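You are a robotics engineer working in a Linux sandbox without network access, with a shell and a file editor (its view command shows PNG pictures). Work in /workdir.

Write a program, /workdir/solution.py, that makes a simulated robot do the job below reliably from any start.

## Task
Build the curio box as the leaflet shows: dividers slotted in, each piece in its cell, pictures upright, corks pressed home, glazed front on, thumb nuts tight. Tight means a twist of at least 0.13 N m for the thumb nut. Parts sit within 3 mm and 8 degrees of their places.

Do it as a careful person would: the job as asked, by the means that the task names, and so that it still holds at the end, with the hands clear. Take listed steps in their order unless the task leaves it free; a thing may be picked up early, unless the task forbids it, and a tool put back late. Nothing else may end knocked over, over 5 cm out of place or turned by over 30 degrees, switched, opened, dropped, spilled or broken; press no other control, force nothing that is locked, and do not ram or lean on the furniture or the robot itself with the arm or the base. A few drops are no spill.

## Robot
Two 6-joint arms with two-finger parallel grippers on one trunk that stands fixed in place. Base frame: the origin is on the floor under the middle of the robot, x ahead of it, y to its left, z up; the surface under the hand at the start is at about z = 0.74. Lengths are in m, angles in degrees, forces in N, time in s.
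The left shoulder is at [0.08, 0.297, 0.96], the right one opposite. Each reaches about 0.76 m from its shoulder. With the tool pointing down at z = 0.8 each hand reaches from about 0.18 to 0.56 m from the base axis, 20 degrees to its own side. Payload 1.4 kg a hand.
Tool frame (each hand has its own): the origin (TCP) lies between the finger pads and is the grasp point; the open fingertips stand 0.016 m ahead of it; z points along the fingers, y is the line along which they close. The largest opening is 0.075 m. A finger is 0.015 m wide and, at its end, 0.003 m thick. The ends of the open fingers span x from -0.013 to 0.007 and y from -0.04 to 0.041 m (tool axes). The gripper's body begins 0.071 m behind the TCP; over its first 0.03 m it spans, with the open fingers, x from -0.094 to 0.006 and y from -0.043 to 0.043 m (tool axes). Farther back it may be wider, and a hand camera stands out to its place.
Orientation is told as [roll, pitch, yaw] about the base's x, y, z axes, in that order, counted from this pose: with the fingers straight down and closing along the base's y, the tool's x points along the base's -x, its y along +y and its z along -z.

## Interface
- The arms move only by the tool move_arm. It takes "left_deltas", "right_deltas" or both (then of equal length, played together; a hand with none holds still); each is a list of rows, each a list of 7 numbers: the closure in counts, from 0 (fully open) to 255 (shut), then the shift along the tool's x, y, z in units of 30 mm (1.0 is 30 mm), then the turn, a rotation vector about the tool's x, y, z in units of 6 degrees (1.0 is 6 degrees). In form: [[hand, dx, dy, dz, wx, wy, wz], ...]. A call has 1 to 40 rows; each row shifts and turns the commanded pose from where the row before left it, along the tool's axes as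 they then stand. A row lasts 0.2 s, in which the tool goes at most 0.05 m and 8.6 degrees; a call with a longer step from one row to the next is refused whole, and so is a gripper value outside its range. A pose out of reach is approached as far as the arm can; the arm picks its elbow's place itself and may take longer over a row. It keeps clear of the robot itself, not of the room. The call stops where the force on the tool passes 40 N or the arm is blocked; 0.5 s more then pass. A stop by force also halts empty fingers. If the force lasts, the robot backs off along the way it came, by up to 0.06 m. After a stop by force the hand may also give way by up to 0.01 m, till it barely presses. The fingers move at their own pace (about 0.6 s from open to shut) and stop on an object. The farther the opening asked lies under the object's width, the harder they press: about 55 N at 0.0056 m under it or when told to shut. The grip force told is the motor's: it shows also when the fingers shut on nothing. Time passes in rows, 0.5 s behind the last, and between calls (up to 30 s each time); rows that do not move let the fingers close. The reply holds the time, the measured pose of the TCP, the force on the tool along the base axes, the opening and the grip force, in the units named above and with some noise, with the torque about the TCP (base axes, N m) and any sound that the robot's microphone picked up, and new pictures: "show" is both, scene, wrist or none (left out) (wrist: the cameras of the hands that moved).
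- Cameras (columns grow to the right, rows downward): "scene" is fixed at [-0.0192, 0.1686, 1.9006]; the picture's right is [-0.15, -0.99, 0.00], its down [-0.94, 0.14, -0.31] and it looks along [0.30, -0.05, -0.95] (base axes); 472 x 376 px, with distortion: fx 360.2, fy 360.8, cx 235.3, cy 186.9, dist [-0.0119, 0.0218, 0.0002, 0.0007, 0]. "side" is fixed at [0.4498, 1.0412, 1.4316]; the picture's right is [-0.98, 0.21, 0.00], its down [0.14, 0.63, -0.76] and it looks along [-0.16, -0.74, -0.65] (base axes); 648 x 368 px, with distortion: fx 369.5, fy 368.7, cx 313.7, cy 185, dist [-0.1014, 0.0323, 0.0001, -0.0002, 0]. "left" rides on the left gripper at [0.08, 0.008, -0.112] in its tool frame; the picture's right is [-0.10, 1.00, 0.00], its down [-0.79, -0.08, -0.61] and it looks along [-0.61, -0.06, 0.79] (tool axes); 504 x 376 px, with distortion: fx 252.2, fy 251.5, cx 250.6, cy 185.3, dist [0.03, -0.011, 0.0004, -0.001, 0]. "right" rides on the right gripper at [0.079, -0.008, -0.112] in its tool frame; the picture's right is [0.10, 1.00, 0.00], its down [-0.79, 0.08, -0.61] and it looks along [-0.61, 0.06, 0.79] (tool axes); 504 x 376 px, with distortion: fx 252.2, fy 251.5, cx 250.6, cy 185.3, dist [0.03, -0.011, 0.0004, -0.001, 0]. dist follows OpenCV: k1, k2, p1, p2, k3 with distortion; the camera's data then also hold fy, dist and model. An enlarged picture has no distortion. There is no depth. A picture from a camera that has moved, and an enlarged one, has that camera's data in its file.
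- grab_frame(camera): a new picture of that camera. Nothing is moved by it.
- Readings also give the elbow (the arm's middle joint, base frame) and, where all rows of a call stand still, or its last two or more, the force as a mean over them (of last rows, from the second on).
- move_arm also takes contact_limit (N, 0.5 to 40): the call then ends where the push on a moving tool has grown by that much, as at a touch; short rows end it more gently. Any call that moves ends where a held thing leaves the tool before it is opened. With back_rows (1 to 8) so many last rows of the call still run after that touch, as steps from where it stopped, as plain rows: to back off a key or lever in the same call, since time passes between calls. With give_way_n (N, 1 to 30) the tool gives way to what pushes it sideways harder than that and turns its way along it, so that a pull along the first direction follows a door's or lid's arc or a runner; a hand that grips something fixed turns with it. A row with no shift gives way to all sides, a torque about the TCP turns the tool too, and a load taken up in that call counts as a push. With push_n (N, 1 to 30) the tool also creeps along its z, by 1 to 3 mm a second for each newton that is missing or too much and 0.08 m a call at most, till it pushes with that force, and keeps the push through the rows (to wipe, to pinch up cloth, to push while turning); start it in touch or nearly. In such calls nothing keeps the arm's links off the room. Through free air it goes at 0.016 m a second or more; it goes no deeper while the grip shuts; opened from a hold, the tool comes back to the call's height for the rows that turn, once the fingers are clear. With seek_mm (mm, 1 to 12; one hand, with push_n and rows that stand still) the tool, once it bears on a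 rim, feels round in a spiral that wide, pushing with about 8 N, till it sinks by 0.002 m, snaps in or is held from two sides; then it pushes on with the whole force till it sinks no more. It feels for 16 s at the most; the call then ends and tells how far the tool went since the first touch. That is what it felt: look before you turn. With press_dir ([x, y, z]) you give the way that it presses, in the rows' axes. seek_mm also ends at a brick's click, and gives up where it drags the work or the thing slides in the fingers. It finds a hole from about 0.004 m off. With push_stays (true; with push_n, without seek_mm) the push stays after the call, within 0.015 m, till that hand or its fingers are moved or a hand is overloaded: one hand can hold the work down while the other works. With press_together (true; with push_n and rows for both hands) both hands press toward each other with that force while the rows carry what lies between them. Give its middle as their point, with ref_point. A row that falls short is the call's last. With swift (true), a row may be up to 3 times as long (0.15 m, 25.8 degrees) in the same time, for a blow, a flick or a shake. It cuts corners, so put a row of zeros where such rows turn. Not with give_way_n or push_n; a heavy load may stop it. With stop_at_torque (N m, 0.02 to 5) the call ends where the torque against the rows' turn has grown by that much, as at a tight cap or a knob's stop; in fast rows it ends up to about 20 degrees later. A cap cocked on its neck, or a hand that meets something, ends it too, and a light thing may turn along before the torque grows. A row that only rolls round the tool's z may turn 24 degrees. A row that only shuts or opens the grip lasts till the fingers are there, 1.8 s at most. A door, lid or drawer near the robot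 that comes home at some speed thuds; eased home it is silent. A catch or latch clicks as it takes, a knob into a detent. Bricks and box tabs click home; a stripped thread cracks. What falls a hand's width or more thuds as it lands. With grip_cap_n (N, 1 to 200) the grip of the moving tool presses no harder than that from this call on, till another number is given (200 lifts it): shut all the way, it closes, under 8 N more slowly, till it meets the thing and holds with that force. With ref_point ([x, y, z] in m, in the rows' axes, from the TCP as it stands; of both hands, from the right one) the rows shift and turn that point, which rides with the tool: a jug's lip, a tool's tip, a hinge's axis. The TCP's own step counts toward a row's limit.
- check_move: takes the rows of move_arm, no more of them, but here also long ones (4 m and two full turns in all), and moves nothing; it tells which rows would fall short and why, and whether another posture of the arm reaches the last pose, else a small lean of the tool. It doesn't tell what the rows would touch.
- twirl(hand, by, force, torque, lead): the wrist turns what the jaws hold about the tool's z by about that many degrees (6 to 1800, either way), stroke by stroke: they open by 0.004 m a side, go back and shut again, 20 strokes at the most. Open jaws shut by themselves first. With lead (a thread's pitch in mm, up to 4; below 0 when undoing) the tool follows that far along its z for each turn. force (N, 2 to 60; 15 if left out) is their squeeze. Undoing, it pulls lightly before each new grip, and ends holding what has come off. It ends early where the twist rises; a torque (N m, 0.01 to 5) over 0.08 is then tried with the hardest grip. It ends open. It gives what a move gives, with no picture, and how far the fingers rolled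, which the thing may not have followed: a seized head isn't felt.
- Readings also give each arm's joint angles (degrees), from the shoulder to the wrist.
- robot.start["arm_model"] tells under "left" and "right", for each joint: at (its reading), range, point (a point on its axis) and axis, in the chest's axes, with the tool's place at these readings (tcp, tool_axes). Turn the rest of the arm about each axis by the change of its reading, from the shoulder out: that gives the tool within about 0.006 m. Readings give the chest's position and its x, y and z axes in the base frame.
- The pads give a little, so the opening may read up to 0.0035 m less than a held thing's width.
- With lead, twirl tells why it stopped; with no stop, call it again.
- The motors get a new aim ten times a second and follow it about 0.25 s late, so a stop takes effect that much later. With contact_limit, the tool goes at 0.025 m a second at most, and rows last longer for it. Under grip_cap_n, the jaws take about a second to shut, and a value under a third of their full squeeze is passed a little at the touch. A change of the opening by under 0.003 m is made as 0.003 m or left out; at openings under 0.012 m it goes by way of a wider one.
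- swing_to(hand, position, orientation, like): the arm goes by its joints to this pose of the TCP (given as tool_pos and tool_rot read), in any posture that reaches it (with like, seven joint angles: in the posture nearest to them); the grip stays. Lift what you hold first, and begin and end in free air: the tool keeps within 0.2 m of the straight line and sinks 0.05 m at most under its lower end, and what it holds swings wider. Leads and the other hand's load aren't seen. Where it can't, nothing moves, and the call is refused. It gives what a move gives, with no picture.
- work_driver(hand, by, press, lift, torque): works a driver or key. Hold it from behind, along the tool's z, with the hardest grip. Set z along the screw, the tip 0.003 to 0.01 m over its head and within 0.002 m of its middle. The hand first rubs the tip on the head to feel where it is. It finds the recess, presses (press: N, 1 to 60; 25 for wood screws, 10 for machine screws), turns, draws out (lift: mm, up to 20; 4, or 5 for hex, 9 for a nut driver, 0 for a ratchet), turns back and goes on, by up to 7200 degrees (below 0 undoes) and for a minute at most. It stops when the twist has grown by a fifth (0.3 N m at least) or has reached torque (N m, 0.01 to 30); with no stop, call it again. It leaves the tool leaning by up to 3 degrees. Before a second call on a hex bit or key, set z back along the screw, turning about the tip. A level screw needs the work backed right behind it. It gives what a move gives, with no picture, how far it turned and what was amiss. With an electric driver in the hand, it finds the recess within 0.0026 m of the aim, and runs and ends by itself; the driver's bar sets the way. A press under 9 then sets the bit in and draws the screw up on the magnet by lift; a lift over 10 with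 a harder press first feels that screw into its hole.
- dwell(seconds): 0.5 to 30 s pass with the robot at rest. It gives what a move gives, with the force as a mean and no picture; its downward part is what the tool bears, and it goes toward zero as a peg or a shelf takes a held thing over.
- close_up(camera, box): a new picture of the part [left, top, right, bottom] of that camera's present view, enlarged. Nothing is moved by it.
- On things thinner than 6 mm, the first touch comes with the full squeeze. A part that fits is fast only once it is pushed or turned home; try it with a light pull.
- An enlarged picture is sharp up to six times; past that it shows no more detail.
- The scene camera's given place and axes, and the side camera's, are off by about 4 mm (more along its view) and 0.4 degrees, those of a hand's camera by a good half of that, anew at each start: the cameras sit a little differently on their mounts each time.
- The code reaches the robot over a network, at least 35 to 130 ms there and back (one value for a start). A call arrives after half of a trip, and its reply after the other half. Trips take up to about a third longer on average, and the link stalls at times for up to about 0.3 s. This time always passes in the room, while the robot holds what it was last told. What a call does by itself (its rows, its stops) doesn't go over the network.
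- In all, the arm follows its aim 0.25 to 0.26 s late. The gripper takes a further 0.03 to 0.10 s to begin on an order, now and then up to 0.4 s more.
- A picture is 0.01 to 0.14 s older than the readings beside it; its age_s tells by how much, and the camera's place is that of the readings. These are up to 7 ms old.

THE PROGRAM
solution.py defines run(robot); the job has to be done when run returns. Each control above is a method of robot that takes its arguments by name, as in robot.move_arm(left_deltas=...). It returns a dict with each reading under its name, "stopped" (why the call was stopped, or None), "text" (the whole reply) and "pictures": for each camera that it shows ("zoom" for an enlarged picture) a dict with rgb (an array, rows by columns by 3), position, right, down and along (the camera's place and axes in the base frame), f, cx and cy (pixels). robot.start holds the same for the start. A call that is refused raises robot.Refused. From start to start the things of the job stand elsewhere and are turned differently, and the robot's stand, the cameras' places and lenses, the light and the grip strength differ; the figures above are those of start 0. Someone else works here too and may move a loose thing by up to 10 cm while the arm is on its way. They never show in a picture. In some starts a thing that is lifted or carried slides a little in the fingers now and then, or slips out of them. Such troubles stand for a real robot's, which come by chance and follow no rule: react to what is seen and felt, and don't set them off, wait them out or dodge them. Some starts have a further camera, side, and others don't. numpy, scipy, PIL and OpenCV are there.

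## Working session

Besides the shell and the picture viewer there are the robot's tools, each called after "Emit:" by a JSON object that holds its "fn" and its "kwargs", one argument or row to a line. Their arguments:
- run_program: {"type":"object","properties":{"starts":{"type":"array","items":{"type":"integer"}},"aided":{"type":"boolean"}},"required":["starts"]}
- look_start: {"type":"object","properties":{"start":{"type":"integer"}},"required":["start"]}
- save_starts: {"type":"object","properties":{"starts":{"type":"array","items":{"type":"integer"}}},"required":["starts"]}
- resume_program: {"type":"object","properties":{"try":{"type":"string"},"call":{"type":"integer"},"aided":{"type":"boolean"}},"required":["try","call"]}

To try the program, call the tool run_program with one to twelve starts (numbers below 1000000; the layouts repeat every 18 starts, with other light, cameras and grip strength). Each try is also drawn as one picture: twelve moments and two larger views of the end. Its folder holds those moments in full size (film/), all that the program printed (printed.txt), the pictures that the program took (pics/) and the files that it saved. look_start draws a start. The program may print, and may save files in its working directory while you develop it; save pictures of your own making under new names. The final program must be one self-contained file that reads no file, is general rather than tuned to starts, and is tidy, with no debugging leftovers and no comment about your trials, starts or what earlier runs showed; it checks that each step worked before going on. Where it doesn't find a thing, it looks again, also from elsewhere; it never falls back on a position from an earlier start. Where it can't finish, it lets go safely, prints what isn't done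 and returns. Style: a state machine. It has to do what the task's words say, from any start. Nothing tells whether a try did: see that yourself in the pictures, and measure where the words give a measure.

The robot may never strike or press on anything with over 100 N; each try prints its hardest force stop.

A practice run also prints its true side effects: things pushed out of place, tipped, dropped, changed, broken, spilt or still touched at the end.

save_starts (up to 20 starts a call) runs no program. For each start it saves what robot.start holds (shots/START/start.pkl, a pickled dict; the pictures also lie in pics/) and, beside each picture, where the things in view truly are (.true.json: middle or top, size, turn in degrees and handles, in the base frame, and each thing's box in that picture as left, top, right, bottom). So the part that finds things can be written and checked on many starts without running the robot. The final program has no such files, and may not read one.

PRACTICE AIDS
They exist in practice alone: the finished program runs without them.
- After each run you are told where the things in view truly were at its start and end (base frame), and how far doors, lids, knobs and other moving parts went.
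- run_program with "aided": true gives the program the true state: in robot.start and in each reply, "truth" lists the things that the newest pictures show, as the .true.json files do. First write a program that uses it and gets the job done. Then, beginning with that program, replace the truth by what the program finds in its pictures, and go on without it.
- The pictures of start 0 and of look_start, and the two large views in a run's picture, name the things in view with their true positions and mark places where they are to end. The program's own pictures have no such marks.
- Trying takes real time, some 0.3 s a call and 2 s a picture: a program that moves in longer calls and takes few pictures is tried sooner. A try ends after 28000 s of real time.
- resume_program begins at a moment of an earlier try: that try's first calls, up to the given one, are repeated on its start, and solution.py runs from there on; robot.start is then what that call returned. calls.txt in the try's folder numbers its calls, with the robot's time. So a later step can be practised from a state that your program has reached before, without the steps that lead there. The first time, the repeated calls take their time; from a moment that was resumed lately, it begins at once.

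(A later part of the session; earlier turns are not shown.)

```bash
cd /workdir; cat src/p1_geometry.py src/p2_vision.py
```

```text
"""Builds the curio box: dividers, jars, corks, reels, picture blocks, glazed front, thumb nuts.

The hand cameras are fitted to a model of the case, which gives the arms' true poses. Each part is
found, gripped, measured in the fingers, brought over its place, felt in and checked. The job runs
as a state machine (class Job). Lengths are in metres and angles in radians unless named otherwise.
"""
import functools
import itertools

import cv2
import numpy as np
from scipy.spatial import ConvexHull, cKDTree
from scipy.spatial.transform import Rotation

cv2.setNumThreads(1)

MM = 1e-3
DEG = np.pi / 180
TABLE_Z = 0.74
UP = np.array([0.0, 0.0, 1.0])


# ---------------------------------------------------------------------------------------------
# Poses (4 x 4 matrices)

def rot(vector):
    return cv2.Rodrigues(np.asarray(vector, float))[0]


def rotvec(R):
    return Rotation.from_matrix(R).as_rotvec()


def rot_x(a):
    return np.array([[1, 0, 0], [0, np.cos(a), -np.sin(a)], [0, np.sin(a), np.cos(a)]])


def rot_y(a):
    return np.array([[np.cos(a), 0, np.sin(a)], [0, 1, 0], [-np.sin(a), 0, np.cos(a)]])


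def rot_z(a):
    return np.array([[np.cos(a), -np.sin(a), 0], [np.sin(a), np.cos(a), 0], [0, 0, 1]])


def frame(R=None, p=(0, 0, 0)):
    T = np.eye(4)
    T[:3, 3] = p
    if R is not None:
        T[:3, :3] = R
    return T


def at(x=0.0, y=0.0, z=0.0, yaw=0.0):
    return frame(rot_z(yaw), (x, y, z))


def on_table(x, y, yaw=0.0):
    return at(x, y, TABLE_Z, yaw)


def inv(T):
    return frame(T[:3, :3].T, -T[:3, :3].T @ T[:3, 3])


def apply(T, points):
    return np.asarray(points, float) @ T[:3, :3].T + T[:3, 3]


def shifted(T, offset):
    return frame(T[:3, :3], T[:3, 3] + offset)


def raised(T, height):
    return shifted(T, UP * height)


def twist(six):
    return frame(rot(six[3:]), six[:3])


def untwist(T):
    return np.r_[T[:3, 3], rotvec(T[:3, :3])]


def blend(A, B, share):
    turn = rot(rotvec(A[:3, :3].T @ B[:3, :3]) * share)
    return frame(A[:3, :3] @ turn, A[:3, 3] + (B[:3, 3] - A[:3, 3]) * share)


def yaw_of(T):
    return np.arctan2(T[1, 0] - T[0, 1], T[0, 0] + T[1, 1])


def tilt_of(T):
    return np.arccos(np.clip(T[2, 2], -1, 1))


def wrap(angle, period=2 * np.pi):
    return (angle + period / 2) % period - period / 2


def norm(v):
    return np.linalg.norm(v, axis=-1)


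def unit(v):
    return v / np.maximum(norm(v), 1e-12)[..., None]


def gap_xy(A, B):
    return norm(A[:2, 3] - B[:2, 3])


# ---------------------------------------------------------------------------------------------
# Arm kinematics. Joints: azimuth, shoulder, elbow, wrist pitch, wrist yaw, roll.

SIDES = ("left", "right")
SHOULDER = {"left": np.array([0.06, 0.3, 0.96]), "right": np.array([0.06, -0.3, 0.96])}
LINKS = np.array([[0.02, 0, 0], [0, 0, 0.264], [0.245, 0, 0.06], [0.074, 0, 0]])
WRIST_TO_TCP = np.array([0.044, 0, 0.1663])
FLANGE = np.array([[0.0, 0, 1], [0, 1, 0], [-1, 0, 0]])
DOWN = np.diag([-1.0, 1, -1])
JOINT_LOW = np.array([-140, -88, 14, -88, -88, -118]) * DEG
JOINT_HIGH = np.array([140, 118, 175, 88, 88, 118]) * DEG


def pointing(yaw, lean, bank=0.0):
    """Tool axes: fingers down, leant toward the heading `yaw`, banked along the closing line."""
    return rot_z(yaw) @ rot_x(bank) @ rot_y(-lean) @ DOWN


def forward(side, q):
    """The TCP's pose and the places of the joints."""
    R = rot_z(q[0])
    places = [SHOULDER[side]]
    for link, pitch in zip(LINKS, (0, q[1], q[2] - np.pi / 2, q[3])):
        R = R @ rot_y(pitch)
        places.append(places[-1] + R @ link)
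    R = R @ rot_z(-q[4]) @ rot_x(q[5]) @ FLANGE
    return frame(R, places[-1] + R @ WRIST_TO_TCP), np.array(places)


def inverse(side, T):
    """Joint angles for a TCP pose; beyond the reach, the elbow's angle falls under its limit."""
    wrist = apply(T, -WRIST_TO_TCP) - SHOULDER[side]
    azimuth = np.arctan2(wrist[1], wrist[0])
    M = rot_z(-azimuth) @ T[:3, :3] @ FLANGE.T
    swing, pitch = -np.arcsin(np.clip(M[1, 0], -1, 1)), np.arctan2(-M[2, 0], M[0, 0])
    rest = (rot_y(pitch) @ rot_z(-swing)).T @ M
    out = np.hypot(wrist[0], wrist[1]) - LINKS[0, 0] - LINKS[3, 0] * np.cos(pitch)
    high = wrist[2] + LINKS[3, 0] * np.sin(pitch)
    upper, fore, span = LINKS[1, 2], norm(LINKS[2]), np.hypot(out, high)
    inner = np.arccos(np.clip((upper**2 + span**2 - fore**2) / (2 * upper * span), -1, 1))
    bend = np.arccos(np.clip((span**2 - upper**2 - fore**2) / (2 * upper * fore), -1, 1))
    shoulder = np.pi / 2 - np.arctan2(high, out) - inner
    elbow = bend + np.arctan2(LINKS[2, 2], LINKS[2, 0]) - 5 * max(span - upper - fore, 0)
    return np.array([azimuth, shoulder, elbow, pitch - shoulder - elbow + np.pi / 2, swing,
                     np.arctan2(rest[2, 1], rest[1, 1])])


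def slack(q):
    """How far the nearest joint is from its limit (the elbow counts less, as it nears its end fast)."""
    room = np.minimum(q - JOINT_LOW, JOINT_HIGH - q)
    room[2] = (room[2] - 6 * DEG) * 0.5
    return room.min()


def gravity_torques(side, q):
    tool, places = forward(side, q)
    centres = np.vstack([(places[1:4] + places[2:5]) / 2, places[4], places[4] + 0.075 * tool[:3, 2]])
    weights = 9.81 * np.array([1.47, 0.98, 0.47, 0.4, 0.65])
    outward = rot_z(q[0])[:, 0]
    return np.array([weights[i:] @ ((centres[i:] - places[i + 1]) @ outward) for i in range(3)])


# ---------------------------------------------------------------------------------------------
# Solids, pictures and the fitting of models to edges

UNKNOWN = (np.nan,) * 3


class Box:
    """An upright box with the colours of its top and its sides; `step` spaces its edge points."""

    def __init__(self, low, high, top, side, step=6 * MM):
        self.low, self.high = np.minimum(low, high) * MM, np.maximum(low, high) * MM
        self.top, self.side, self.step = top, side, step
        self.outline = None

    def hit(self, origin, rays):
        a, b = (self.low - origin) / rays, (self.high - origin) / rays
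        near = np.minimum(a, b)
        depth = near.max(1)
        return np.where((depth < np.maximum(a, b).min(1)) & (depth > 0), depth, np.inf), near.argmax(1) == 2

    def edges(self, eye):
        if self.outline is None:
            points, ways = [np.zeros((0, 3))], [np.zeros((0, 3))]
            for k in range(3):
                i, j = (k + 1) % 3, (k + 2) % 3
                count = int(round((self.high[k] - self.low[k]) / self.step))
                for a, b in itertools.product((self.low, self.high), repeat=2) if count > 1 else ():
                    line = np.empty((count, 3))
                    line[:, k] = self.low[k] + (self.high[k] - self.low[k]) * (np.arange(count) + 0.5) / count
                    line[:, i], line[:, j] = a[i], b[j]
                    points.append(line)
                    ways.append(np.tile(np.eye(3)[k], (count, 1)))
            self.outline = np.vstack(points), np.vstack(ways)
        return self.outline

    def corners(self):
        return np.array(list(itertools.product(*zip(self.low, self.high))))


class Round:
    """An upright cylinder, tube (with `bore`) or cone (with `foot`, its lower radius)."""

    def __init__(self, x, y, radius, z0, z1, top, side, bore=0.0, foot=None, count=24):
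        self.centre = np.array([x, y]) * MM
        self.radius, self.z0, self.z1, self.bore = radius * MM, z0 * MM, z1 * MM, bore * MM
        self.foot = self.radius if foot is None else foot * MM
        self.top, self.side, self.count = top, side, count

    def hit(self, origin, rays):
        e = origin[:2] - self.centre
        a, b, c = (rays[:, :2] ** 2).sum(1), rays[:, :2] @ e, e @ e
        depth, on_top = np.full(len(rays), np.inf), np.zeros(len(rays), bool)
        for z, radius in ((self.z1, self.radius), (self.z0, self.foot)):
            t = (z - origin[2]) / rays[:, 2]
            square = a * t * t + 2 * b * t + c
            depth = np.where((t > 0) & (square < radius**2) & (square >= self.bore**2), np.minimum(t, depth), depth)
        cap = depth
        taper = (self.radius - self.foot) / (self.z1 - self.z0)
        walls = [(self.foot + taper * (origin[2] - self.z0), taper * rays[:, 2], -1)]
        for r, grow, sign in walls + [(self.bore, 0.0, 1)] * bool(self.bore):
            A, B = a - grow**2, b - r * grow
            root = B * B - A * (c - r * r)
            t = (sign * np.sqrt(np.abs(root)) - B) / A
            z = origin[2] + t * rays[:, 2]
            depth = np.where((root > 0) & (t > 0) & (z > self.z0) & (z < self.z1), np.minimum(t, depth), depth)
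        return depth, depth == cap

    def edges(self, eye):
        angle = np.arange(self.count) * 2 * np.pi / max(self.count, 1)
        out = np.c_[np.cos(angle), np.sin(angle), 0 * angle]
        rims = [(self.radius, self.z1)] + [(self.bore, self.z1)] * bool(self.bore)
        if self.z1 - self.z0 > 0.8 * MM:
            rims += [(self.foot, self.z0)] + [(self.bore, self.z0)] * bool(self.bore)
        points = [out * r + [*self.centre, z] for r, z in rims]
        ways = [np.cross(UP, out)] * len(rims)
        if self.z1 - self.z0 > 7 * MM and self.count:
            e = eye[:2] - self.centre
            spread = np.arccos(min(1.0, self.radius / norm(e)))
            share = (np.arange(8)[:, None] + 0.5) / 8
            for a in np.arctan2(e[1], e[0]) + np.array([spread, -spread]):
                low, high = (np.array([*(self.centre + r * np.array([np.cos(a), np.sin(a)])), z])
                             for r, z in ((self.foot, self.z0), (self.radius, self.z1)))
                points.append(low + share * (high - low))
                ways.append(np.tile(unit(high - low), (8, 1)))
        return np.vstack(points), np.vstack(ways)

    def corners(self):
        return np.array([[*(self.centre + r * np.array([np.cos(a), np.sin(a)])), z]
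                         for r, z in ((self.foot, self.z0), (self.radius, self.z1))
                         for a in np.arange(16) * np.pi / 8])


class Hull:
    """A convex body with eight corners, in the order of a box's."""

    def __init__(self, corners, colour=UNKNOWN, step=3 * MM):
        self.points = np.array(corners, float) * MM
        planes = np.unique(ConvexHull(self.points).equations.round(6), axis=0)
        self.normals, self.offsets = planes[:, :3], planes[:, 3]
        self.top = self.side = colour
        self.step = step

    def hit(self, origin, rays):
        toward = rays @ self.normals.T
        t = -(self.normals @ origin + self.offsets) / np.where(toward == 0, 1e-12, toward)
        enter, leave = np.where(toward < 0, t, 0).max(1), np.where(toward < 0, np.inf, t).min(1)
        return np.where(enter < leave, enter, np.inf), np.zeros(len(rays), bool)

    def edges(self, eye=None):
        points, ways = [], []
        for a, b in (self.points[[i, i | bit]] for i in range(8) for bit in (1, 2, 4) if not i & bit):
            count = int(norm(b - a) / self.step) + 1
            points.append(a + (b - a) * (np.arange(count)[:, None] + 0.5) / count)
            ways.append(np.tile(unit(b - a), (count, 1)))
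        return np.vstack(points), np.vstack(ways)

    def corners(self):
        return self.points


class Picture:
    """An undistorted picture with its camera's pose."""

    def __init__(self, data):
        self.rgb = data["rgb"]
        self.focal = np.array([data["f"], data.get("fy", data["f"])], float)
        self.centre = np.array([data["cx"], data["cy"]], float)
        u, _, v = np.linalg.svd(np.array([data["right"], data["down"], data["along"]], float).T)
        self.pose = self.told = frame(u @ v, data["position"])
        self.size = np.array(self.rgb.shape[1::-1])
        if data.get("dist") is not None:
            K = np.array([[self.focal[0], 0, self.centre[0]], [0, self.focal[1], self.centre[1]], [0, 0, 1]])
            self.rgb = cv2.undistort(self.rgb, K, np.array(data["dist"], float))
        self.smooth, self.grains = cv2.GaussianBlur(self.rgb.astype(np.float32), (0, 0), 0.7), {}

    def grain(self, blur):
        """The direction of the edges, as a field of doubled angles that is longer where they are clear."""
        if blur not in self.grains:
            dx, dy = (cv2.Sobel(self.smooth, -1, *order, scale=1 / 8) for order in ((1, 0), (0, 1)))
            xx, xy, yy = ((a * b).sum(-1) for a, b in ((dx, dx), (dx, dy), (dy, dy)))
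            field = np.dstack([xx - yy, 2 * xy]) / (xx + yy + 40)[..., None]
            self.grains[blur] = cv2.GaussianBlur(field, (0, 0), blur * 0.4)
        return self.grains[blur]

    def local(self, points):
        return (points - self.pose[:3, 3]) @ self.pose[:3, :3]

    def pixels(self, points):
        X = self.local(points)
        return X[..., :2] / np.maximum(X[..., 2:], 1e-3) * self.focal + self.centre

    def rays(self, pixels):
        flat = (pixels - self.centre) / self.focal
        return np.concatenate([flat, np.ones_like(flat[..., :1])], -1) @ self.pose[:3, :3].T

    def inside(self, pixels, border=4):
        return ((pixels > border) & (pixels < self.size - 1 - border)).all(-1)

    def sample(self, pixels, image=None):
        pixels = pixels.astype(np.float32)
        return cv2.remap(self.smooth if image is None else image, pixels[..., 0], pixels[..., 1],
                         cv2.INTER_LINEAR, borderMode=cv2.BORDER_REPLICATE)


def cast(bodies, origin, rays):
    """Colour, depth and body number that each ray meets first. A body is (pose, solids)."""
    depth, colour = np.full(len(rays), np.inf), np.full((len(rays), 3), np.nan)
    which = np.full(len(rays), -1)
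    with np.errstate(divide="ignore", invalid="ignore"):
        for number, (pose, solids) in enumerate(bodies):
            start, ways = apply(inv(pose), origin), rays @ pose[:3, :3]
            for solid in solids:
                t, on_top = solid.hit(start, ways)
                nearer = t < depth
                if nearer.any():
                    depth[nearer], which[nearer] = t[nearer], number
                    colour[nearer] = np.where(on_top[nearer, None], solid.top, solid.side)
    return colour, depth, which


class Edges:
    """The edge points of a model that a picture should show, each with the change of colour across it.

    A `blind` view takes any change of colour, for close views of parts whose shading is not known.
    """

    def __init__(self, picture, pose, solids, scenery, blind=False):
        eye = picture.pose[:3, 3]
        outlines = [solid.edges(apply(inv(pose), eye)) for solid in solids]
        points, ways = (np.vstack(part) for part in zip(*outlines))
        world = apply(pose, points)
        pixels, depth = picture.pixels(world), picture.local(world)[:, 2]
        along = unit(picture.pixels(world + 1e-4 * ways @ pose[:3, :3].T) - pixels)
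        index = np.flatnonzero((depth > 0.02) & picture.inside(pixels))
        normals, pixels = np.c_[-along[index, 1], along[index, 0]], pixels[index]
        probes = np.vstack([pixels + k * normals for k in (1.5, -1.5, 0.1, -0.1)])
        colour, seen, which = cast([(pose, solids)] + scenery, eye, picture.rays(probes))
        if blind:
            colour[(which != 0) & (seen > np.tile(depth[index], 4))] = -100
        colour, seen = colour.reshape(4, -1, 3), seen.reshape(4, -1)
        change = colour[0] - colour[1]
        keep = ((norm(change) > 45) & (seen[2:].min(0) > depth[index] - 1.5 * MM)
                & (norm(colour[:2] - colour[2:]).sum(0) < 1))
        self.picture, self.index, self.points, self.normals = picture, index[keep], points[index[keep]], normals[keep]
        self.blind, self.change = blind, unit(change[keep])
        self.contrast = np.full(keep.sum(), 40.0) if blind else norm(change[keep])

    def strength(self, gradient, pick=slice(None)):
        """How strongly colour gradients (..., point, 3) run the expected way."""
        if self.blind:
            return norm(gradient)
        return np.maximum((gradient * self.change[pick]).sum(-1), 0) ** 3 / ((gradient**2).sum(-1) + 1e-3)

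    def best_shift(self, pose, reach):
        """The shift in pixels, up to `reach`, that lays most points on fitting edges, and its score."""
        step = max(2.0, reach / 18)
        pick = slice(None, None, 1 + len(self.points) // 250)
        grid = np.array(list(itertools.product(np.arange(-reach, reach + 0.1, step), repeat=2)))
        grid = grid[norm(grid) <= reach]
        pixels, normals = self.picture.pixels(apply(pose, self.points[pick]))[None] + grid[:, None], self.normals[pick]
        if self.blind:
            doubled = np.c_[normals[:, 0] ** 2 - normals[:, 1] ** 2, 2 * normals.prod(1)]
            score = (self.picture.sample(pixels, self.picture.grain(step)) * doubled).sum(-1).mean(1)
        else:
            image = cv2.GaussianBlur(self.picture.smooth, (0, 0), step * 0.6)
            gradient = self.picture.sample(pixels + normals / 2, image) - self.picture.sample(pixels - normals / 2, image)
            score = np.tanh(self.strength(gradient, pick) * step**0.5 / (self.contrast[pick] * 0.12)).mean(1)
        score = score * (1 - 0.1 * (norm(grid) / reach) ** 2)
        return score.max(), grid[score.argmax()]

    def measure(self, pose, reach):
        """Finds each point's edge within `reach` pixels along its normal."""
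        pixels = self.picture.pixels(apply(pose, self.points))
        offsets = np.arange(-reach - 1, reach + 1.01, 0.5)
        line = pixels[None] + offsets[:, None, None] * self.normals
        aside, spread = self.normals[:, ::-1] * [1, -1], (-3, -1.5, 0, 1.5, 3) if self.blind else (-1, 0, 1)
        profile = sum(self.picture.sample(line + k * aside) for k in spread) / len(spread)
        power, offsets = self.strength(profile[2:] - profile[:-2]), offsets[1:-1]
        peaks = power[1:-1] * (power[1:-1] >= power[:-2]) * (power[1:-1] > power[2:])
        liking = np.minimum(peaks, 0.3 * self.contrast) * np.exp(-0.5 * (offsets[1:-1, None] / reach) ** 2)
        j, i = liking.argmax(0), np.arange(len(pixels))
        a, b, c = power[j, i], power[j + 1, i], power[j + 2, i]
        fine = np.clip(0.25 * (a - c) / np.minimum(a - 2 * b + c, -1e-6), -0.5, 0.5)
        self.found = pixels + (offsets[j + 1] + fine)[:, None] * self.normals
        self.weight = np.clip(peaks[j, i] / (0.15 * self.contrast), 0, 1) * (peaks[j, i] > (2.5 if self.blind else 4))

    def linearise(self, pose, axes):
        """Distances to the found edges, and their change with a twist in the frame `axes`."""
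        picture, world = self.picture, apply(pose, self.points)
        X, scaled = picture.local(world), self.normals * picture.focal
        slope = np.c_[scaled, -(scaled * X[:, :2]).sum(1) / X[:, 2]] / X[:, 2:]
        slope = slope @ picture.pose[:3, :3].T @ axes[:3, :3]
        miss = ((self.found - picture.pixels(world)) * self.normals).sum(1)
        return miss, np.c_[slope, np.cross(apply(inv(axes), world), slope)]


class Fit:
    """Fits a model's pose to pictures. `sigma` tells how far it may shift and turn in the frame `axes`.

    With `reach`, the first picture is searched that many pixels around the pose and its `variants`.
    """

    def __init__(self, pictures, pose, solids, scenery, sigma, axes=None, reach=0, rounds=(6, 4, 3, 2, 2),
                 blind=False, variants=()):
        self.pose, self.score, self.count, self.information = pose, 0.0, 0, np.zeros((6, 6))
        self.views, self.start = [], pose
        self.axes = axes = pose if axes is None else axes
        prior = np.diag(np.asarray(sigma, float) ** -2)
        moved = np.zeros(6)
        if reach:
            moved = self.first_guess(Edges(pictures[0], pose, solids, scenery, blind), prior, reach, variants)
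        for number, width in enumerate(rounds):
            self.pose = self.posed(moved)
            if number in (0, 2):
                views = (Edges(picture, self.pose, solids, scenery, blind) for picture in pictures)
                self.views = [view for view in views if len(view.points)]
                if sum(len(view.points) for view in self.views) < 10:
                    return
            for view in self.views:
                view.measure(self.pose, width)
            sure = np.concatenate([view.weight for view in self.views])
            for step in range(4):
                miss, slope = (np.concatenate(part) for part in
                               zip(*(view.linearise(self.pose, axes @ twist(moved)) for view in self.views)))
                weight = sure / (1 + (miss / (0.3 * width / (1 + 0.5 * step) + 0.2)) ** 2) ** 2
                self.information = slope.T @ (slope * weight[:, None])
                change = np.linalg.solve(self.information + prior, slope.T @ (weight * miss) - prior @ moved)
                moved = untwist(twist(moved) @ twist(change))
                self.pose = self.posed(moved)
        self.count = len(miss)
        self.score = np.mean((sure > 0.3) & (np.abs(miss) < 1.2))

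    def posed(self, moved):
        return self.axes @ twist(moved) @ inv(self.axes) @ self.start

    def first_guess(self, view, prior, reach, variants):
        if len(view.points) < 10:
            return np.zeros(6)
        (_, shift), pose = max(((view.best_shift(pose, reach), pose) for pose in (self.start, *variants)),
                               key=lambda option: option[0][0])
        view.found = view.picture.pixels(apply(pose, view.points)) + shift
        moved = untwist(inv(self.axes) @ pose @ inv(self.start) @ self.axes)
        for _ in range(3):
            miss, slope = view.linearise(self.posed(moved), self.axes @ twist(moved))
            change = np.linalg.solve(slope.T @ slope + prior, slope.T @ miss - prior @ moved)
            moved = untwist(twist(moved) @ twist(change))
        return moved
```

```bash
cd /workdir; cat src/p3_models.py src/p4_arm.py
```

```text
# ---------------------------------------------------------------------------------------------
# Models, in millimetres, each with its origin under its middle

MAT, DARK, SHADE, PAPER = (150, 178, 150), (65, 62, 70), (28, 27, 30), (205, 190, 160)
BRASS, WOOD, FINGER = (215, 165, 45), (215, 165, 105), (58, 58, 60)
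PIGMENT = {"blue": (60, 100, 190), "red": (185, 60, 55), "green": (70, 160, 60)}
THREAD = {"red": (160, 45, 50), "black": (55, 52, 58)}
PAINT = {"watch": (225, 225, 225), "bee": (240, 205, 75), "fish": (235, 150, 70)}
CELLS = {"blue jar": (-96, 32), "bee block": (-32, 32), "red reel": (32, 32), "green jar": (96, 32),
         "watch block": (-96, -32), "red jar": (-32, -32), "fish block": (32, -32), "black reel": (96, -32)}
STUDS = [(-131, -67), (131, 67), (131, -67), (-131, 67)]
FLOOR, SEAT_TOP, PEG_TOP, RIM, STUD_TOP = 6.0, 11.0, 28.0, 42.0, 57.5


def dim(colour, share=0.55):
    return tuple(share * np.array(colour))


def slab(x, y, z0, z1, top, side, middle=(0, 0), step=6 * MM):
    return Box((middle[0] - x / 2, middle[1] - y / 2, z0), (middle[0] + x / 2, middle[1] + y / 2, z1), top, side, step)


def fence(outer, inner, z0, z1, top, side, middle=(0, 0)):
    bars = []
    for sign in (-1, 1):
        x, y = np.add(middle, sign * np.add(outer, inner) / 4)
        bars += [slab(outer[0], (outer[1] - inner[1]) / 2, z0, z1, top, side, (middle[0], y)),
                 slab((outer[0] - inner[0]) / 2, outer[1], z0, z1, top, side, (x, middle[1]))]
    return bars


def case_model():
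    lining = FLOOR + 0.2
    solids = [slab(253, 125, 1, lining, PAPER, SHADE)] + fence((271, 143), (253, 125), 1, RIM, DARK, SHADE)
    solids += [Round(x, y, 2.43, RIM, STUD_TOP - 2, BRASS, dim(BRASS, 0.9), count=8) for x, y in STUDS]
    for name, (x, y) in CELLS.items():
        variety, kind = name.split()
        if kind == "jar":
            solids += [Round(x, y, 17.95, lining, SEAT_TOP, PIGMENT[variety], dim(PIGMENT[variety]), bore=14.6)]
        elif kind == "reel":
            solids += [Round(x, y, 17.6, lining, lining + 0.3, THREAD[variety], THREAD[variety]),
                       Round(x, y, 3.42, lining, PEG_TOP - 1, (215, 175, 130), (130, 95, 60), count=8)]
        else:
            solids += fence((38.15, 48.15), (31.25, 41.25), lining, SEAT_TOP, (190, 145, 105), (50, 35, 20), (x, y))
    return solids


@functools.lru_cache(maxsize=None)
def finger_models(width_mm, colour=UNKNOWN, margin=0.0):
    """Both fingers in the tool frame. A section gives z, the near and the far edge's x and the thickness."""
    sections = [(16.3, 5.5, -6, 0.5), (14.3, 7, -7.7, 2), (6, 7, -15.2, 3.6), (-4, 7, -22.4, 5.2), (-14, 7, -29, 7.4),
                (-26, 7, -36.2, 12.5), (-40, 7, -59, 18.3), (-56, 7, -80, 25), (-70, 7, -80, 25)]
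    return [Hull([(x, sign * (width_mm / 2 + 0.5 + y), z + margin) for z, near, far, thick in pair
                  for x in (near + margin, far - margin) for y in (-margin, thick + margin)], colour, 2 * MM)
            for sign in (-1, 1) for pair in zip(sections, sections[1:])]


def jar_model(colour):
    return [Round(0, 0, 12, 1.8, 15, colour, dim(colour, 0.75), count=40)]


def reel_model(thread):
    pale = (220, 175, 130)
    return [Round(0, 0, 12.94, 26.9, 30, pale, dim(pale, 0.7), count=40), Round(0, 0, 3.96, 30, 30.02, SHADE, SHADE),
            Round(0, 0, 12.24, 3.1, 26.9, SHADE, dim(thread, 0.65), count=40),
            Round(0, 0, 12.94, 0, 3.1, pale, dim(pale, 0.7), count=40)]


def divider_model(length, slots, half, top, side):
    """A board with slots at these x through its lower (0) or upper (1) half."""
    ends = [-length / 2, *(x + d for x in slots for d in (-1.75, 1.75)), length / 2]
    return ([Box((a, -1.5, 0), (b, 1.5, 35), top, side, 3 * MM) for a, b in zip(ends[::2], ends[1::2])]
            + [slab(3.5, 3, 17.5 * (1 - half), 17.5 * (2 - half), top, side, (x, 0), 20 * MM) for x in slots])


def block_hull(xs, ys, zs, step=12 * MM):
    return Hull(list(itertools.product(xs, ys, zs)), step=step)


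PALM = block_hull((-97, 9), (-48, 48), (-101, -64))
WRIST = block_hull((-90, -10), (-35, 35), (-200, -101))
CAMERA = block_hull((68, 106), (-24, 24), (-142, -102), step=8 * MM)
CASE = case_model()
RACK = [slab(305, 96, 0, 14, (235, 185, 130), (170, 125, 75), (0, -34), 5 * MM)]
LONG_DIVIDER = divider_model(258, (-64, 0, 64), 1, (70, 170, 170), (30, 110, 110))
SHORT_DIVIDER = divider_model(130, (0,), 0, (250, 240, 210), (190, 175, 145))
GLASS = [Round(0, 0, 14, 0, 0.9, PAPER, SHADE, foot=13.45, count=0), Round(0, 0, 14, 0.9, 15.95, PAPER, MAT, count=40),
         Round(0, 0, 10.8, 15.95, 18.45, PAPER, SHADE, foot=14, count=40),
         Round(0, 0, 10.8, 18.45, 23, PAPER, MAT, count=40), Round(0, 0, 9.25, 23, 23.02, SHADE, SHADE, count=40)]
CORK = [Round(0, 0, 11.5, 6.4, 16, (210, 160, 105), (130, 90, 55), count=48), Round(0, 0, 9, 0, 6.4, SHADE, SHADE, count=0)]
NUT = [Round(0, 0, 9.9, 2, 11, BRASS, dim(BRASS, 0.6), count=48), Round(0, 0, 2.75, 11, 11.02, (60, 35, 10), SHADE),
       Round(0, 0, 8, 0, 2, SHADE, SHADE, count=0)]
FRONT = (fence((285, 157), (250, 123), 0, 6, DARK, dim(DARK, 0.8)) + [slab(14, 123, 0, 6, DARK, dim(DARK, 0.8))]
         + [Round(0, 0, 10, 15, 26, BRASS, dim(BRASS, 0.7), count=32), Round(0, 0, 5, 6, 15, BRASS, dim(BRASS), count=0)]
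         + [Round(x, y, 3.2, 6, 6.05, (10, 10, 10), SHADE, count=12) for x, y in STUDS])
TABLE = (on_table(0, 0), [Box((-500, -1500, -30), (1500, 1500, 0), MAT, MAT)])
LEAFLET = [Hull([(x, y, z) for y in (-210, 210) for x, z in ((0, 0), (152, 264), (160, 0), (155, 264))], (240, 240, 240), 8 * MM)]


# ---------------------------------------------------------------------------------------------
# Calibration and arm motion

class Calibration:
    """A Kalman filter for what the readings get wrong, and for the place of the case.

    Per arm it holds the joints' offsets and sag, the shift and tilt of the base and the camera's seat.
    """
    PART = {"left": slice(0, 20), "right": slice(20, 40)}

    def __init__(self):
        mean = np.r_[np.zeros(6), np.array([0.03, 0.03, 0.45]) * DEG, np.zeros(11)]
        spread = np.r_[np.array([0.8, 0.6, 0.6, 3, 1.2, 3, 0.02, 0.05, 0.2]) * DEG, np.array([8, 4, 4]) * MM,
                       np.full(2, 0.7 * DEG), np.full(3, 2.2 * MM), np.full(3, 0.2 * DEG)]
        self.state = np.r_[mean, mean, 0, 0, 0]
        self.covariance = np.diag(np.r_[spread, spread, 0, 0, 0] ** 2)
        self.mounts = {}

    def own(self, side, state=None):
        return (self.state if state is None else state)[self.PART[side]]

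    def base(self, side, state=None):
        return frame(None, SHOULDER[side]) @ twist(np.r_[self.own(side, state)[9:14], 0]) @ frame(None, -SHOULDER[side])

    def tool(self, side, q, state=None):
        own = self.own(side, state)
        angles = q + own[:6]
        angles[1:4] += own[6:9] * gravity_torques(side, q)
        return self.base(side, state) @ forward(side, angles)[0]

    def camera(self, side, q, state=None):
        return self.tool(side, q, state) @ self.mounts[side] @ twist(self.own(side, state)[14:])

    def case(self, state=None):
        return on_table(*(self.state if state is None else state)[40:])

    def angles(self, side, pose):
        """The joint readings at which the tool truly has this pose."""
        own, q = self.own(side), inverse(side, inv(self.base(side)) @ pose)
        q[1:4] -= own[6:9] * gravity_torques(side, q)
        return q - own[:6]

    def loosen_case(self, shift, pose=None):
        if pose is not None:
            self.state[40:] = *pose[:2, 3], yaw_of(pose)
        self.covariance[40:, 40:] += np.diag([shift, shift, shift / 0.15]) ** 2

    def update(self, side, q, fit, body, noise):
        """Takes in the fit of a body whose pose `body(state)` gives; returns how surprising it was."""
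        camera, axes, expected = self.camera(side, q), fit.axes, inv(body(self.state))

        def apparent(state):
            return untwist(inv(axes) @ camera @ inv(self.camera(side, q, state)) @ body(state) @ expected @ axes)

        seen = untwist(inv(axes) @ fit.pose @ expected @ axes)
        noise = np.linalg.inv(fit.information * 0.3 + 1e-3 * np.eye(6)) + np.diag(noise) ** 2
        used = np.r_[np.arange(40)[self.PART[side]], 40:43]
        state, H = self.state.copy(), np.zeros((6, 43))
        for _ in range(2):
            here = apparent(state)
            H[:, used] = np.array([apparent(state + 1e-5 * step) - here for step in np.eye(43)[used]]).T / 1e-5
            spread = H @ self.covariance @ H.T + noise
            gain = self.covariance @ H.T @ np.linalg.inv(spread)
            miss = seen - here + H @ (state - self.state)
            state = self.state + gain @ miss
        self.state, self.covariance = state, self.covariance - gain @ spread @ gain.T
        return np.sqrt(miss @ np.linalg.solve(spread, miss) / 6)


class Arm:
    """One arm, moved and read in true poses."""

    def __init__(self, robot, side, calibration):
        self.robot, self.side, self.calibration = robot, side, calibration
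        self.closure = 0.0
        self.take(robot.start)
        self.command = self.reading
        calibration.mounts[side] = inv(self.reading) @ Picture(robot.start["pictures"][side]).pose

    def take(self, reply):
        roll, pitch, yaw = np.array(reply[self.side + "_tool_rot"]) * DEG
        self.reading = frame(rot_z(yaw) @ rot_y(pitch) @ rot_x(roll) @ DOWN, reply[self.side + "_tool_pos"])
        self.q = inverse(self.side, self.reading)
        self.width = reply[self.side + "_width"]
        self.force = np.array(reply[self.side + "_ft_force"])
        self.torque = np.array(reply[self.side + "_wrist_torque"])
        self.reply = reply

    @property
    def pose(self):
        return self.calibration.tool(self.side, self.q)

    @property
    def camera(self):
        return self.calibration.camera(self.side, self.q)

    def angles(self, pose):
        return self.calibration.angles(self.side, pose)

    def as_read(self, pose):
        return forward(self.side, self.angles(pose))[0]

    def send(self, poses, pause=0, **options):
        """Commands these poses (as read), one a row. Tells whether the arm went through unstopped."""
        rows = []
        for pose in list(poses) + [None] * pause:
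            step = np.zeros(6) if pose is None else untwist(inv(self.command) @ pose)
            self.command = self.command if pose is None else pose
            rows.append([float(v) for v in (self.closure, *step[:3] / 0.03, *step[3:] / (6 * DEG))])
        for first in range(0, len(rows), 40):
            self.take(self.robot.move_arm(**{self.side + "_deltas": rows[first:first + 40]}, **options))
            if self.reply["stopped"]:
                self.command = self.reading
                return False
        return True

    def line(self, *targets, step=40 * MM, turn=7 * DEG, **options):
        """Goes straight through these true poses."""
        poses, last = [], self.command
        for target in map(self.as_read, targets):
            way = untwist(inv(last) @ target)
            count = int(max(norm(way[:3]) / step, norm(way[3:]) / turn)) + 1
            poses += [blend(last, target, (k + 1) / count) for k in range(count)]
            last = target
        return self.send(poses, **options)

    def swing(self, *waypoints, **options):
        """Goes by the joints through these joint readings."""
        poses, last = [], inverse(self.side, self.command)
        for q in waypoints:
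            coarse = [forward(self.side, last + (q - last) * share)[0] for share in np.linspace(0, 1, 11)]
            ways = np.array([untwist(inv(a) @ b) for a, b in zip(coarse, coarse[1:])])
            count = int(10 * max(norm(ways[:, :3]).max() / 0.045, norm(ways[:, 3:]).max() / (8 * DEG))) + 1
            poses += [forward(self.side, last + (q - last) * (k + 1) / count)[0] for k in range(count)]
            last = q
        return self.send(poses, **options)

    def nudge(self, target, gain=1.0, **options):
        """Moves the command by what the tool lacks of this true pose."""
        lack = untwist(inv(self.reading) @ self.as_read(target)) * gain
        count = int(max(norm(lack[:3]) / 0.01, norm(lack[3:]) / (4 * DEG))) + 1
        return self.send([self.command @ twist(lack * (k + 1) / count) for k in range(count)], **options)

    def settle(self, target, across=0.8 * MM, height=1.5 * MM, tries=5):
        for _ in range(tries):
            if gap_xy(self.pose, target) < across and abs(self.pose[2, 3] - target[2, 3]) < height:
                break
            self.nudge(target, 0.8)

    def jaws(self, width, **options):
        self.closure = float(np.clip(255 * (1 - width / 0.075), 0, 255))
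        return self.send([], pause=1, **options)

    def picture(self):
        picture = Picture(self.robot.grab_frame(camera=self.side)["pictures"][self.side])
        picture.pose = self.camera
        return picture


def close_up(robot, camera, whole, points, most=6.0):
    """An enlarged picture that holds these points, with its pose carried over from the whole picture."""
    pixels = np.clip(whole.pixels(points), 0, whole.size)
    half = whole.size / 2 * np.clip((np.ptp(pixels, axis=0) / whole.size).max(), 1 / most, 1)
    middle = np.clip((pixels.min(0) + pixels.max(0)) / 2, half, whole.size - half)
    box = [int(round(v)) for v in (*(middle - half), *(middle + half))]
    picture = Picture(robot.close_up(camera=camera, box=box)["pictures"]["zoom"])
    picture.pose = whole.pose @ inv(whole.told) @ picture.told
    return picture
```

```bash
cd /workdir; cat src/p5_space.py src/p6_parts.py
```

```text
# ---------------------------------------------------------------------------------------------
# Free space

NO_LOAD = np.zeros((0, 3))


class Terrain:
    """A height map of what stands on the table, widened by several margins."""
    MARGINS = (1, 2, 4, 7, 12)
    ORIGIN, SHAPE = np.array([0.0, -0.8]), (1000, 1700)

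    def __init__(self, bodies, leaflet):
        heights = np.zeros(self.SHAPE, np.uint8)
        footprints = [apply(pose, solid.corners()) for pose, solids in bodies for solid in solids]
        footprints += [apply(leaflet, block_hull((x, 200), (-215, 215), (0, (x + 4) * 1.73)).corners())
                       for x in range(0, 150, 4)]
        for corners in sorted(footprints, key=lambda corners: corners[:, 2].max()):
            outline = cv2.convexHull(np.round((corners[:, :2] - self.ORIGIN)[:, ::-1] / MM * 8).astype(np.int32))
            cv2.fillConvexPoly(heights, outline, min((corners[:, 2].max() - TABLE_Z) / MM, 255), shift=3)
        heights[:165, 360:1240] = 123
        heights[int(leaflet[0, 3] / MM) + 190:] = 255
        self.maps = [cv2.dilate(heights, cv2.getStructuringElement(cv2.MORPH_ELLIPSE, (2 * m + 1, 2 * m + 1)))
                     for m in self.MARGINS]

    def clearance(self, points, least=0):
        """The widest margin, in mm, by which all points stay beside what is higher than they are."""
        i, j = np.clip(np.round((points[:, :2] - self.ORIGIN) / MM), 0, np.subtract(self.SHAPE, 1)).astype(int).T
        height = np.minimum((points[:, 2] - TABLE_Z) / MM, 255)
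        for margin, heights in list(zip(self.MARGINS, self.maps))[::-1]:
            if margin >= least and (height > heights[i, j]).all():
                return margin
        return 0


@functools.lru_cache(maxsize=None)
def hand_points(width_mm):
    """Points on the hand in the tool frame; those far from the fingertips stand out by a margin."""
    fingers = np.vstack([hull.edges()[0] for hull in finger_models(width_mm)])
    fingers[:, 0] *= np.where((fingers[:, 0] < 0) & (fingers[:, 2] < 0), 1.18, 1)
    points = [fingers[fingers[:, 2] > -30 * MM], fingers[::6]]
    points += [part for hull in (PALM, WRIST, CAMERA) for part in (hull.edges()[0], hull.corners())]
    return np.vstack(points)


def arm_points(side, q):
    """Points under the forearm and the wrist."""
    places = forward(side, q)[1]
    spine = np.vstack([np.linspace(places[2], places[3], 6), places[4]])
    return (spine[:, None] + 0.035 * np.array([[1, 0, -1], [-1, 0, -1], [0, 1, -1], [0, -1, -1]])).reshape(-1, 3)


def body_points(arm, q, load=NO_LOAD):
    """Points on the hand, its load and the arm at these joint readings."""
    hand = np.vstack([hand_points(int(arm.width / MM))[::3], load])
    return np.vstack([apply(arm.calibration.tool(arm.side, q), hand), arm_points(arm.side, q)])


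def plan_swing(arm, goal, terrain, load=NO_LOAD, other=None):
    """Joint waypoints from where the arm is to `goal`, drawn back as far as it takes to pass freely."""
    others = cKDTree(body_points(other, other.q)) if other else None

    def free(a, b):
        count = int(np.abs(b - a).max() / (3 * DEG)) + 2
        for k in range(1, count):
            q = a + (b - a) * k / count
            room = 15 * MM * min(1.0, np.abs(q - arm.q).max() / (12 * DEG), np.abs(q - goal).max() / (12 * DEG))
            world = body_points(arm, q, load)
            if others and others.query(world[::4], distance_upper_bound=0.04)[0].min() < 0.04:
                return False
            if not terrain.clearance(world - UP * room, least=7 if room > 14 * MM else 1):
                return False
        return True

    def drawn_back(q, angle):
        return np.clip(q + angle * DEG * np.array([0, -1, 0.45, 0.4, 0, 0]), JOINT_LOW + 0.1, JOINT_HIGH - 0.1)

    routes = [[]]
    for angle in (12, 24, 40, 60):
        routes += [[drawn_back((arm.q + goal) / 2, angle)], [drawn_back(arm.q, angle), drawn_back(goal, angle)]]
    for route in routes:
        if all(free(a, b) for a, b in zip([arm.q] + route, route + [goal])):
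            return route + [goal]
    return None


def looking_at(arm, point, axes, distance, row=-0.25):
    """The tool pose with these axes that shows the point over the fingertips."""
    mount = arm.calibration.mounts[arm.side]
    return frame(axes, point - axes @ apply(mount, np.array([0, row, 1]) * distance))


def bearing(side, point):
    return np.arctan2(point[1] - SHOULDER[side][1], point[0] - SHOULDER[side][0])


# ---------------------------------------------------------------------------------------------
# The parts, and ways to grip and move them

HOVER = 45 * MM
ROUND = np.arange(24) * 15 * DEG
LEANS = np.array([20, 10, 30, 0, 40, -10, 48, -20]) * DEG


class Part:
    """One piece of the kit. `goal` is its pose in the case, `entry` the height at which it meets its seat."""

    def __init__(self, name, solids, goal, entry, tips, widths, turns, bulk=None):
        self.name, self.kind, self.solids = name, name.split()[-1], solids
        self.bulk = bulk or solids
        self.goal, self.entry, self.tips = at(*np.array(goal[:3]) * MM, *goal[3:]), entry * MM, tips * MM
        self.widths, self.turns = np.array(widths) * MM, turns
        self.points = np.vstack([solid.corners() for solid in self.bulk])
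        self.pose, self.placed = None, False

    def width(self, grip):
        return np.abs(grip[:2, 1]) ** 2 @ self.widths / (norm(grip[:2, 1]) ** 2)

    def grips(self):
        """Tool poses in the part's frame, each with how little it is liked."""
        yaws = np.arange(4) * np.pi / 2 if self.kind == "block" else [0.0]
        shifts = [0.0]
        if self.kind == "divider":
            shifts = np.array([0, -0.25, 0.25, -0.5, 0.5, -0.72, 0.72]) * self.points[:, 0].max()
        for yaw, lean, shift in itertools.product(yaws, LEANS, shifts):
            yield (((lean - 15 * DEG) / (25 * DEG)) ** 2 + (shift / 0.03) ** 2 + (np.cos(yaw) > 0.5) * 0.3 * (len(yaws) > 1),
                   grip_at(yaw, lean, self.tips, shift))


def grip_at(yaw, lean, tips, shift=0.0, bank=0.0):
    """The tool over a point on the x axis, with the lowest corner of its fingertips at the height `tips`."""
    axes = pointing(yaw, lean, bank)
    height = tips + 5 * MM * np.cos(lean) + 6 * MM * abs(np.sin(lean))
    return frame(axes, np.array([shift, 0, height]) - axes[:, 2] * 11 * MM)


def kit():
    """The parts in the leaflet's order."""
    both = np.array([0, np.pi])
    parts = [Part("long divider", LONG_DIVIDER, (0, 0, FLOOR), RIM, 22, (3, 3), both)]
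    parts += [Part("short divider", SHORT_DIVIDER, (x, 0, FLOOR, np.pi / 2), RIM, 22, (3, 3), both) for x in (-64, 64, 0)]
    parts += [Part(f"{name} jar", jar_model(colour), (*CELLS[f"{name} jar"], FLOOR), SEAT_TOP, 8, (28, 28), ROUND, GLASS)
              for name, colour in PIGMENT.items()]
    parts += [Part("cork", CORK, (*CELLS[f"{name} jar"], FLOOR + 16.6), FLOOR + 23, 8, (23, 23), ROUND) for name in PIGMENT]
    parts += [Part(f"{name} reel", reel_model(colour), (*CELLS[f"{name} reel"], FLOOR), PEG_TOP, 10, (25, 25), ROUND)
              for name, colour in THREAD.items()]
    parts += [Part(f"{name} block", [slab(30, 40, 0, 26, colour, dim(colour, 0.65), step=2 * MM)],
                   (*CELLS[f"{name} block"], FLOOR), SEAT_TOP, 10, (30, 40), [0.0]) for name, colour in PAINT.items()]
    parts += [Part("front", FRONT, (0, 0, RIM), STUD_TOP, 11, (20, 20), both)]
    parts += [Part("thumb nut", NUT, (x, y, RIM + 6), STUD_TOP, 2, (20, 20), ROUND) for x, y in STUDS]
    return parts


def strain(arm, pose, opening, terrain):
    """How awkward it is to come down to this tool pose with this opening; infinite where it can't be done."""
    q = arm.angles(pose)
    room = slack(q)
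    room = min(room, slack(arm.angles(raised(pose, HOVER)))) if room > 3 * DEG else room
    if room < 3 * DEG:
        return np.inf
    points = np.vstack([apply(pose, hand_points(int(opening / MM))), arm_points(arm.side, q)])
    clearance = terrain.clearance(points)
    return 15 * DEG / room + 5 / clearance + 0.3 * q[5] ** 2 if clearance else np.inf


def easiest(arm, poses, opening, terrain):
    return min(((strain(arm, pose, opening, terrain), pose) for pose in poses), key=lambda option: option[0])
```

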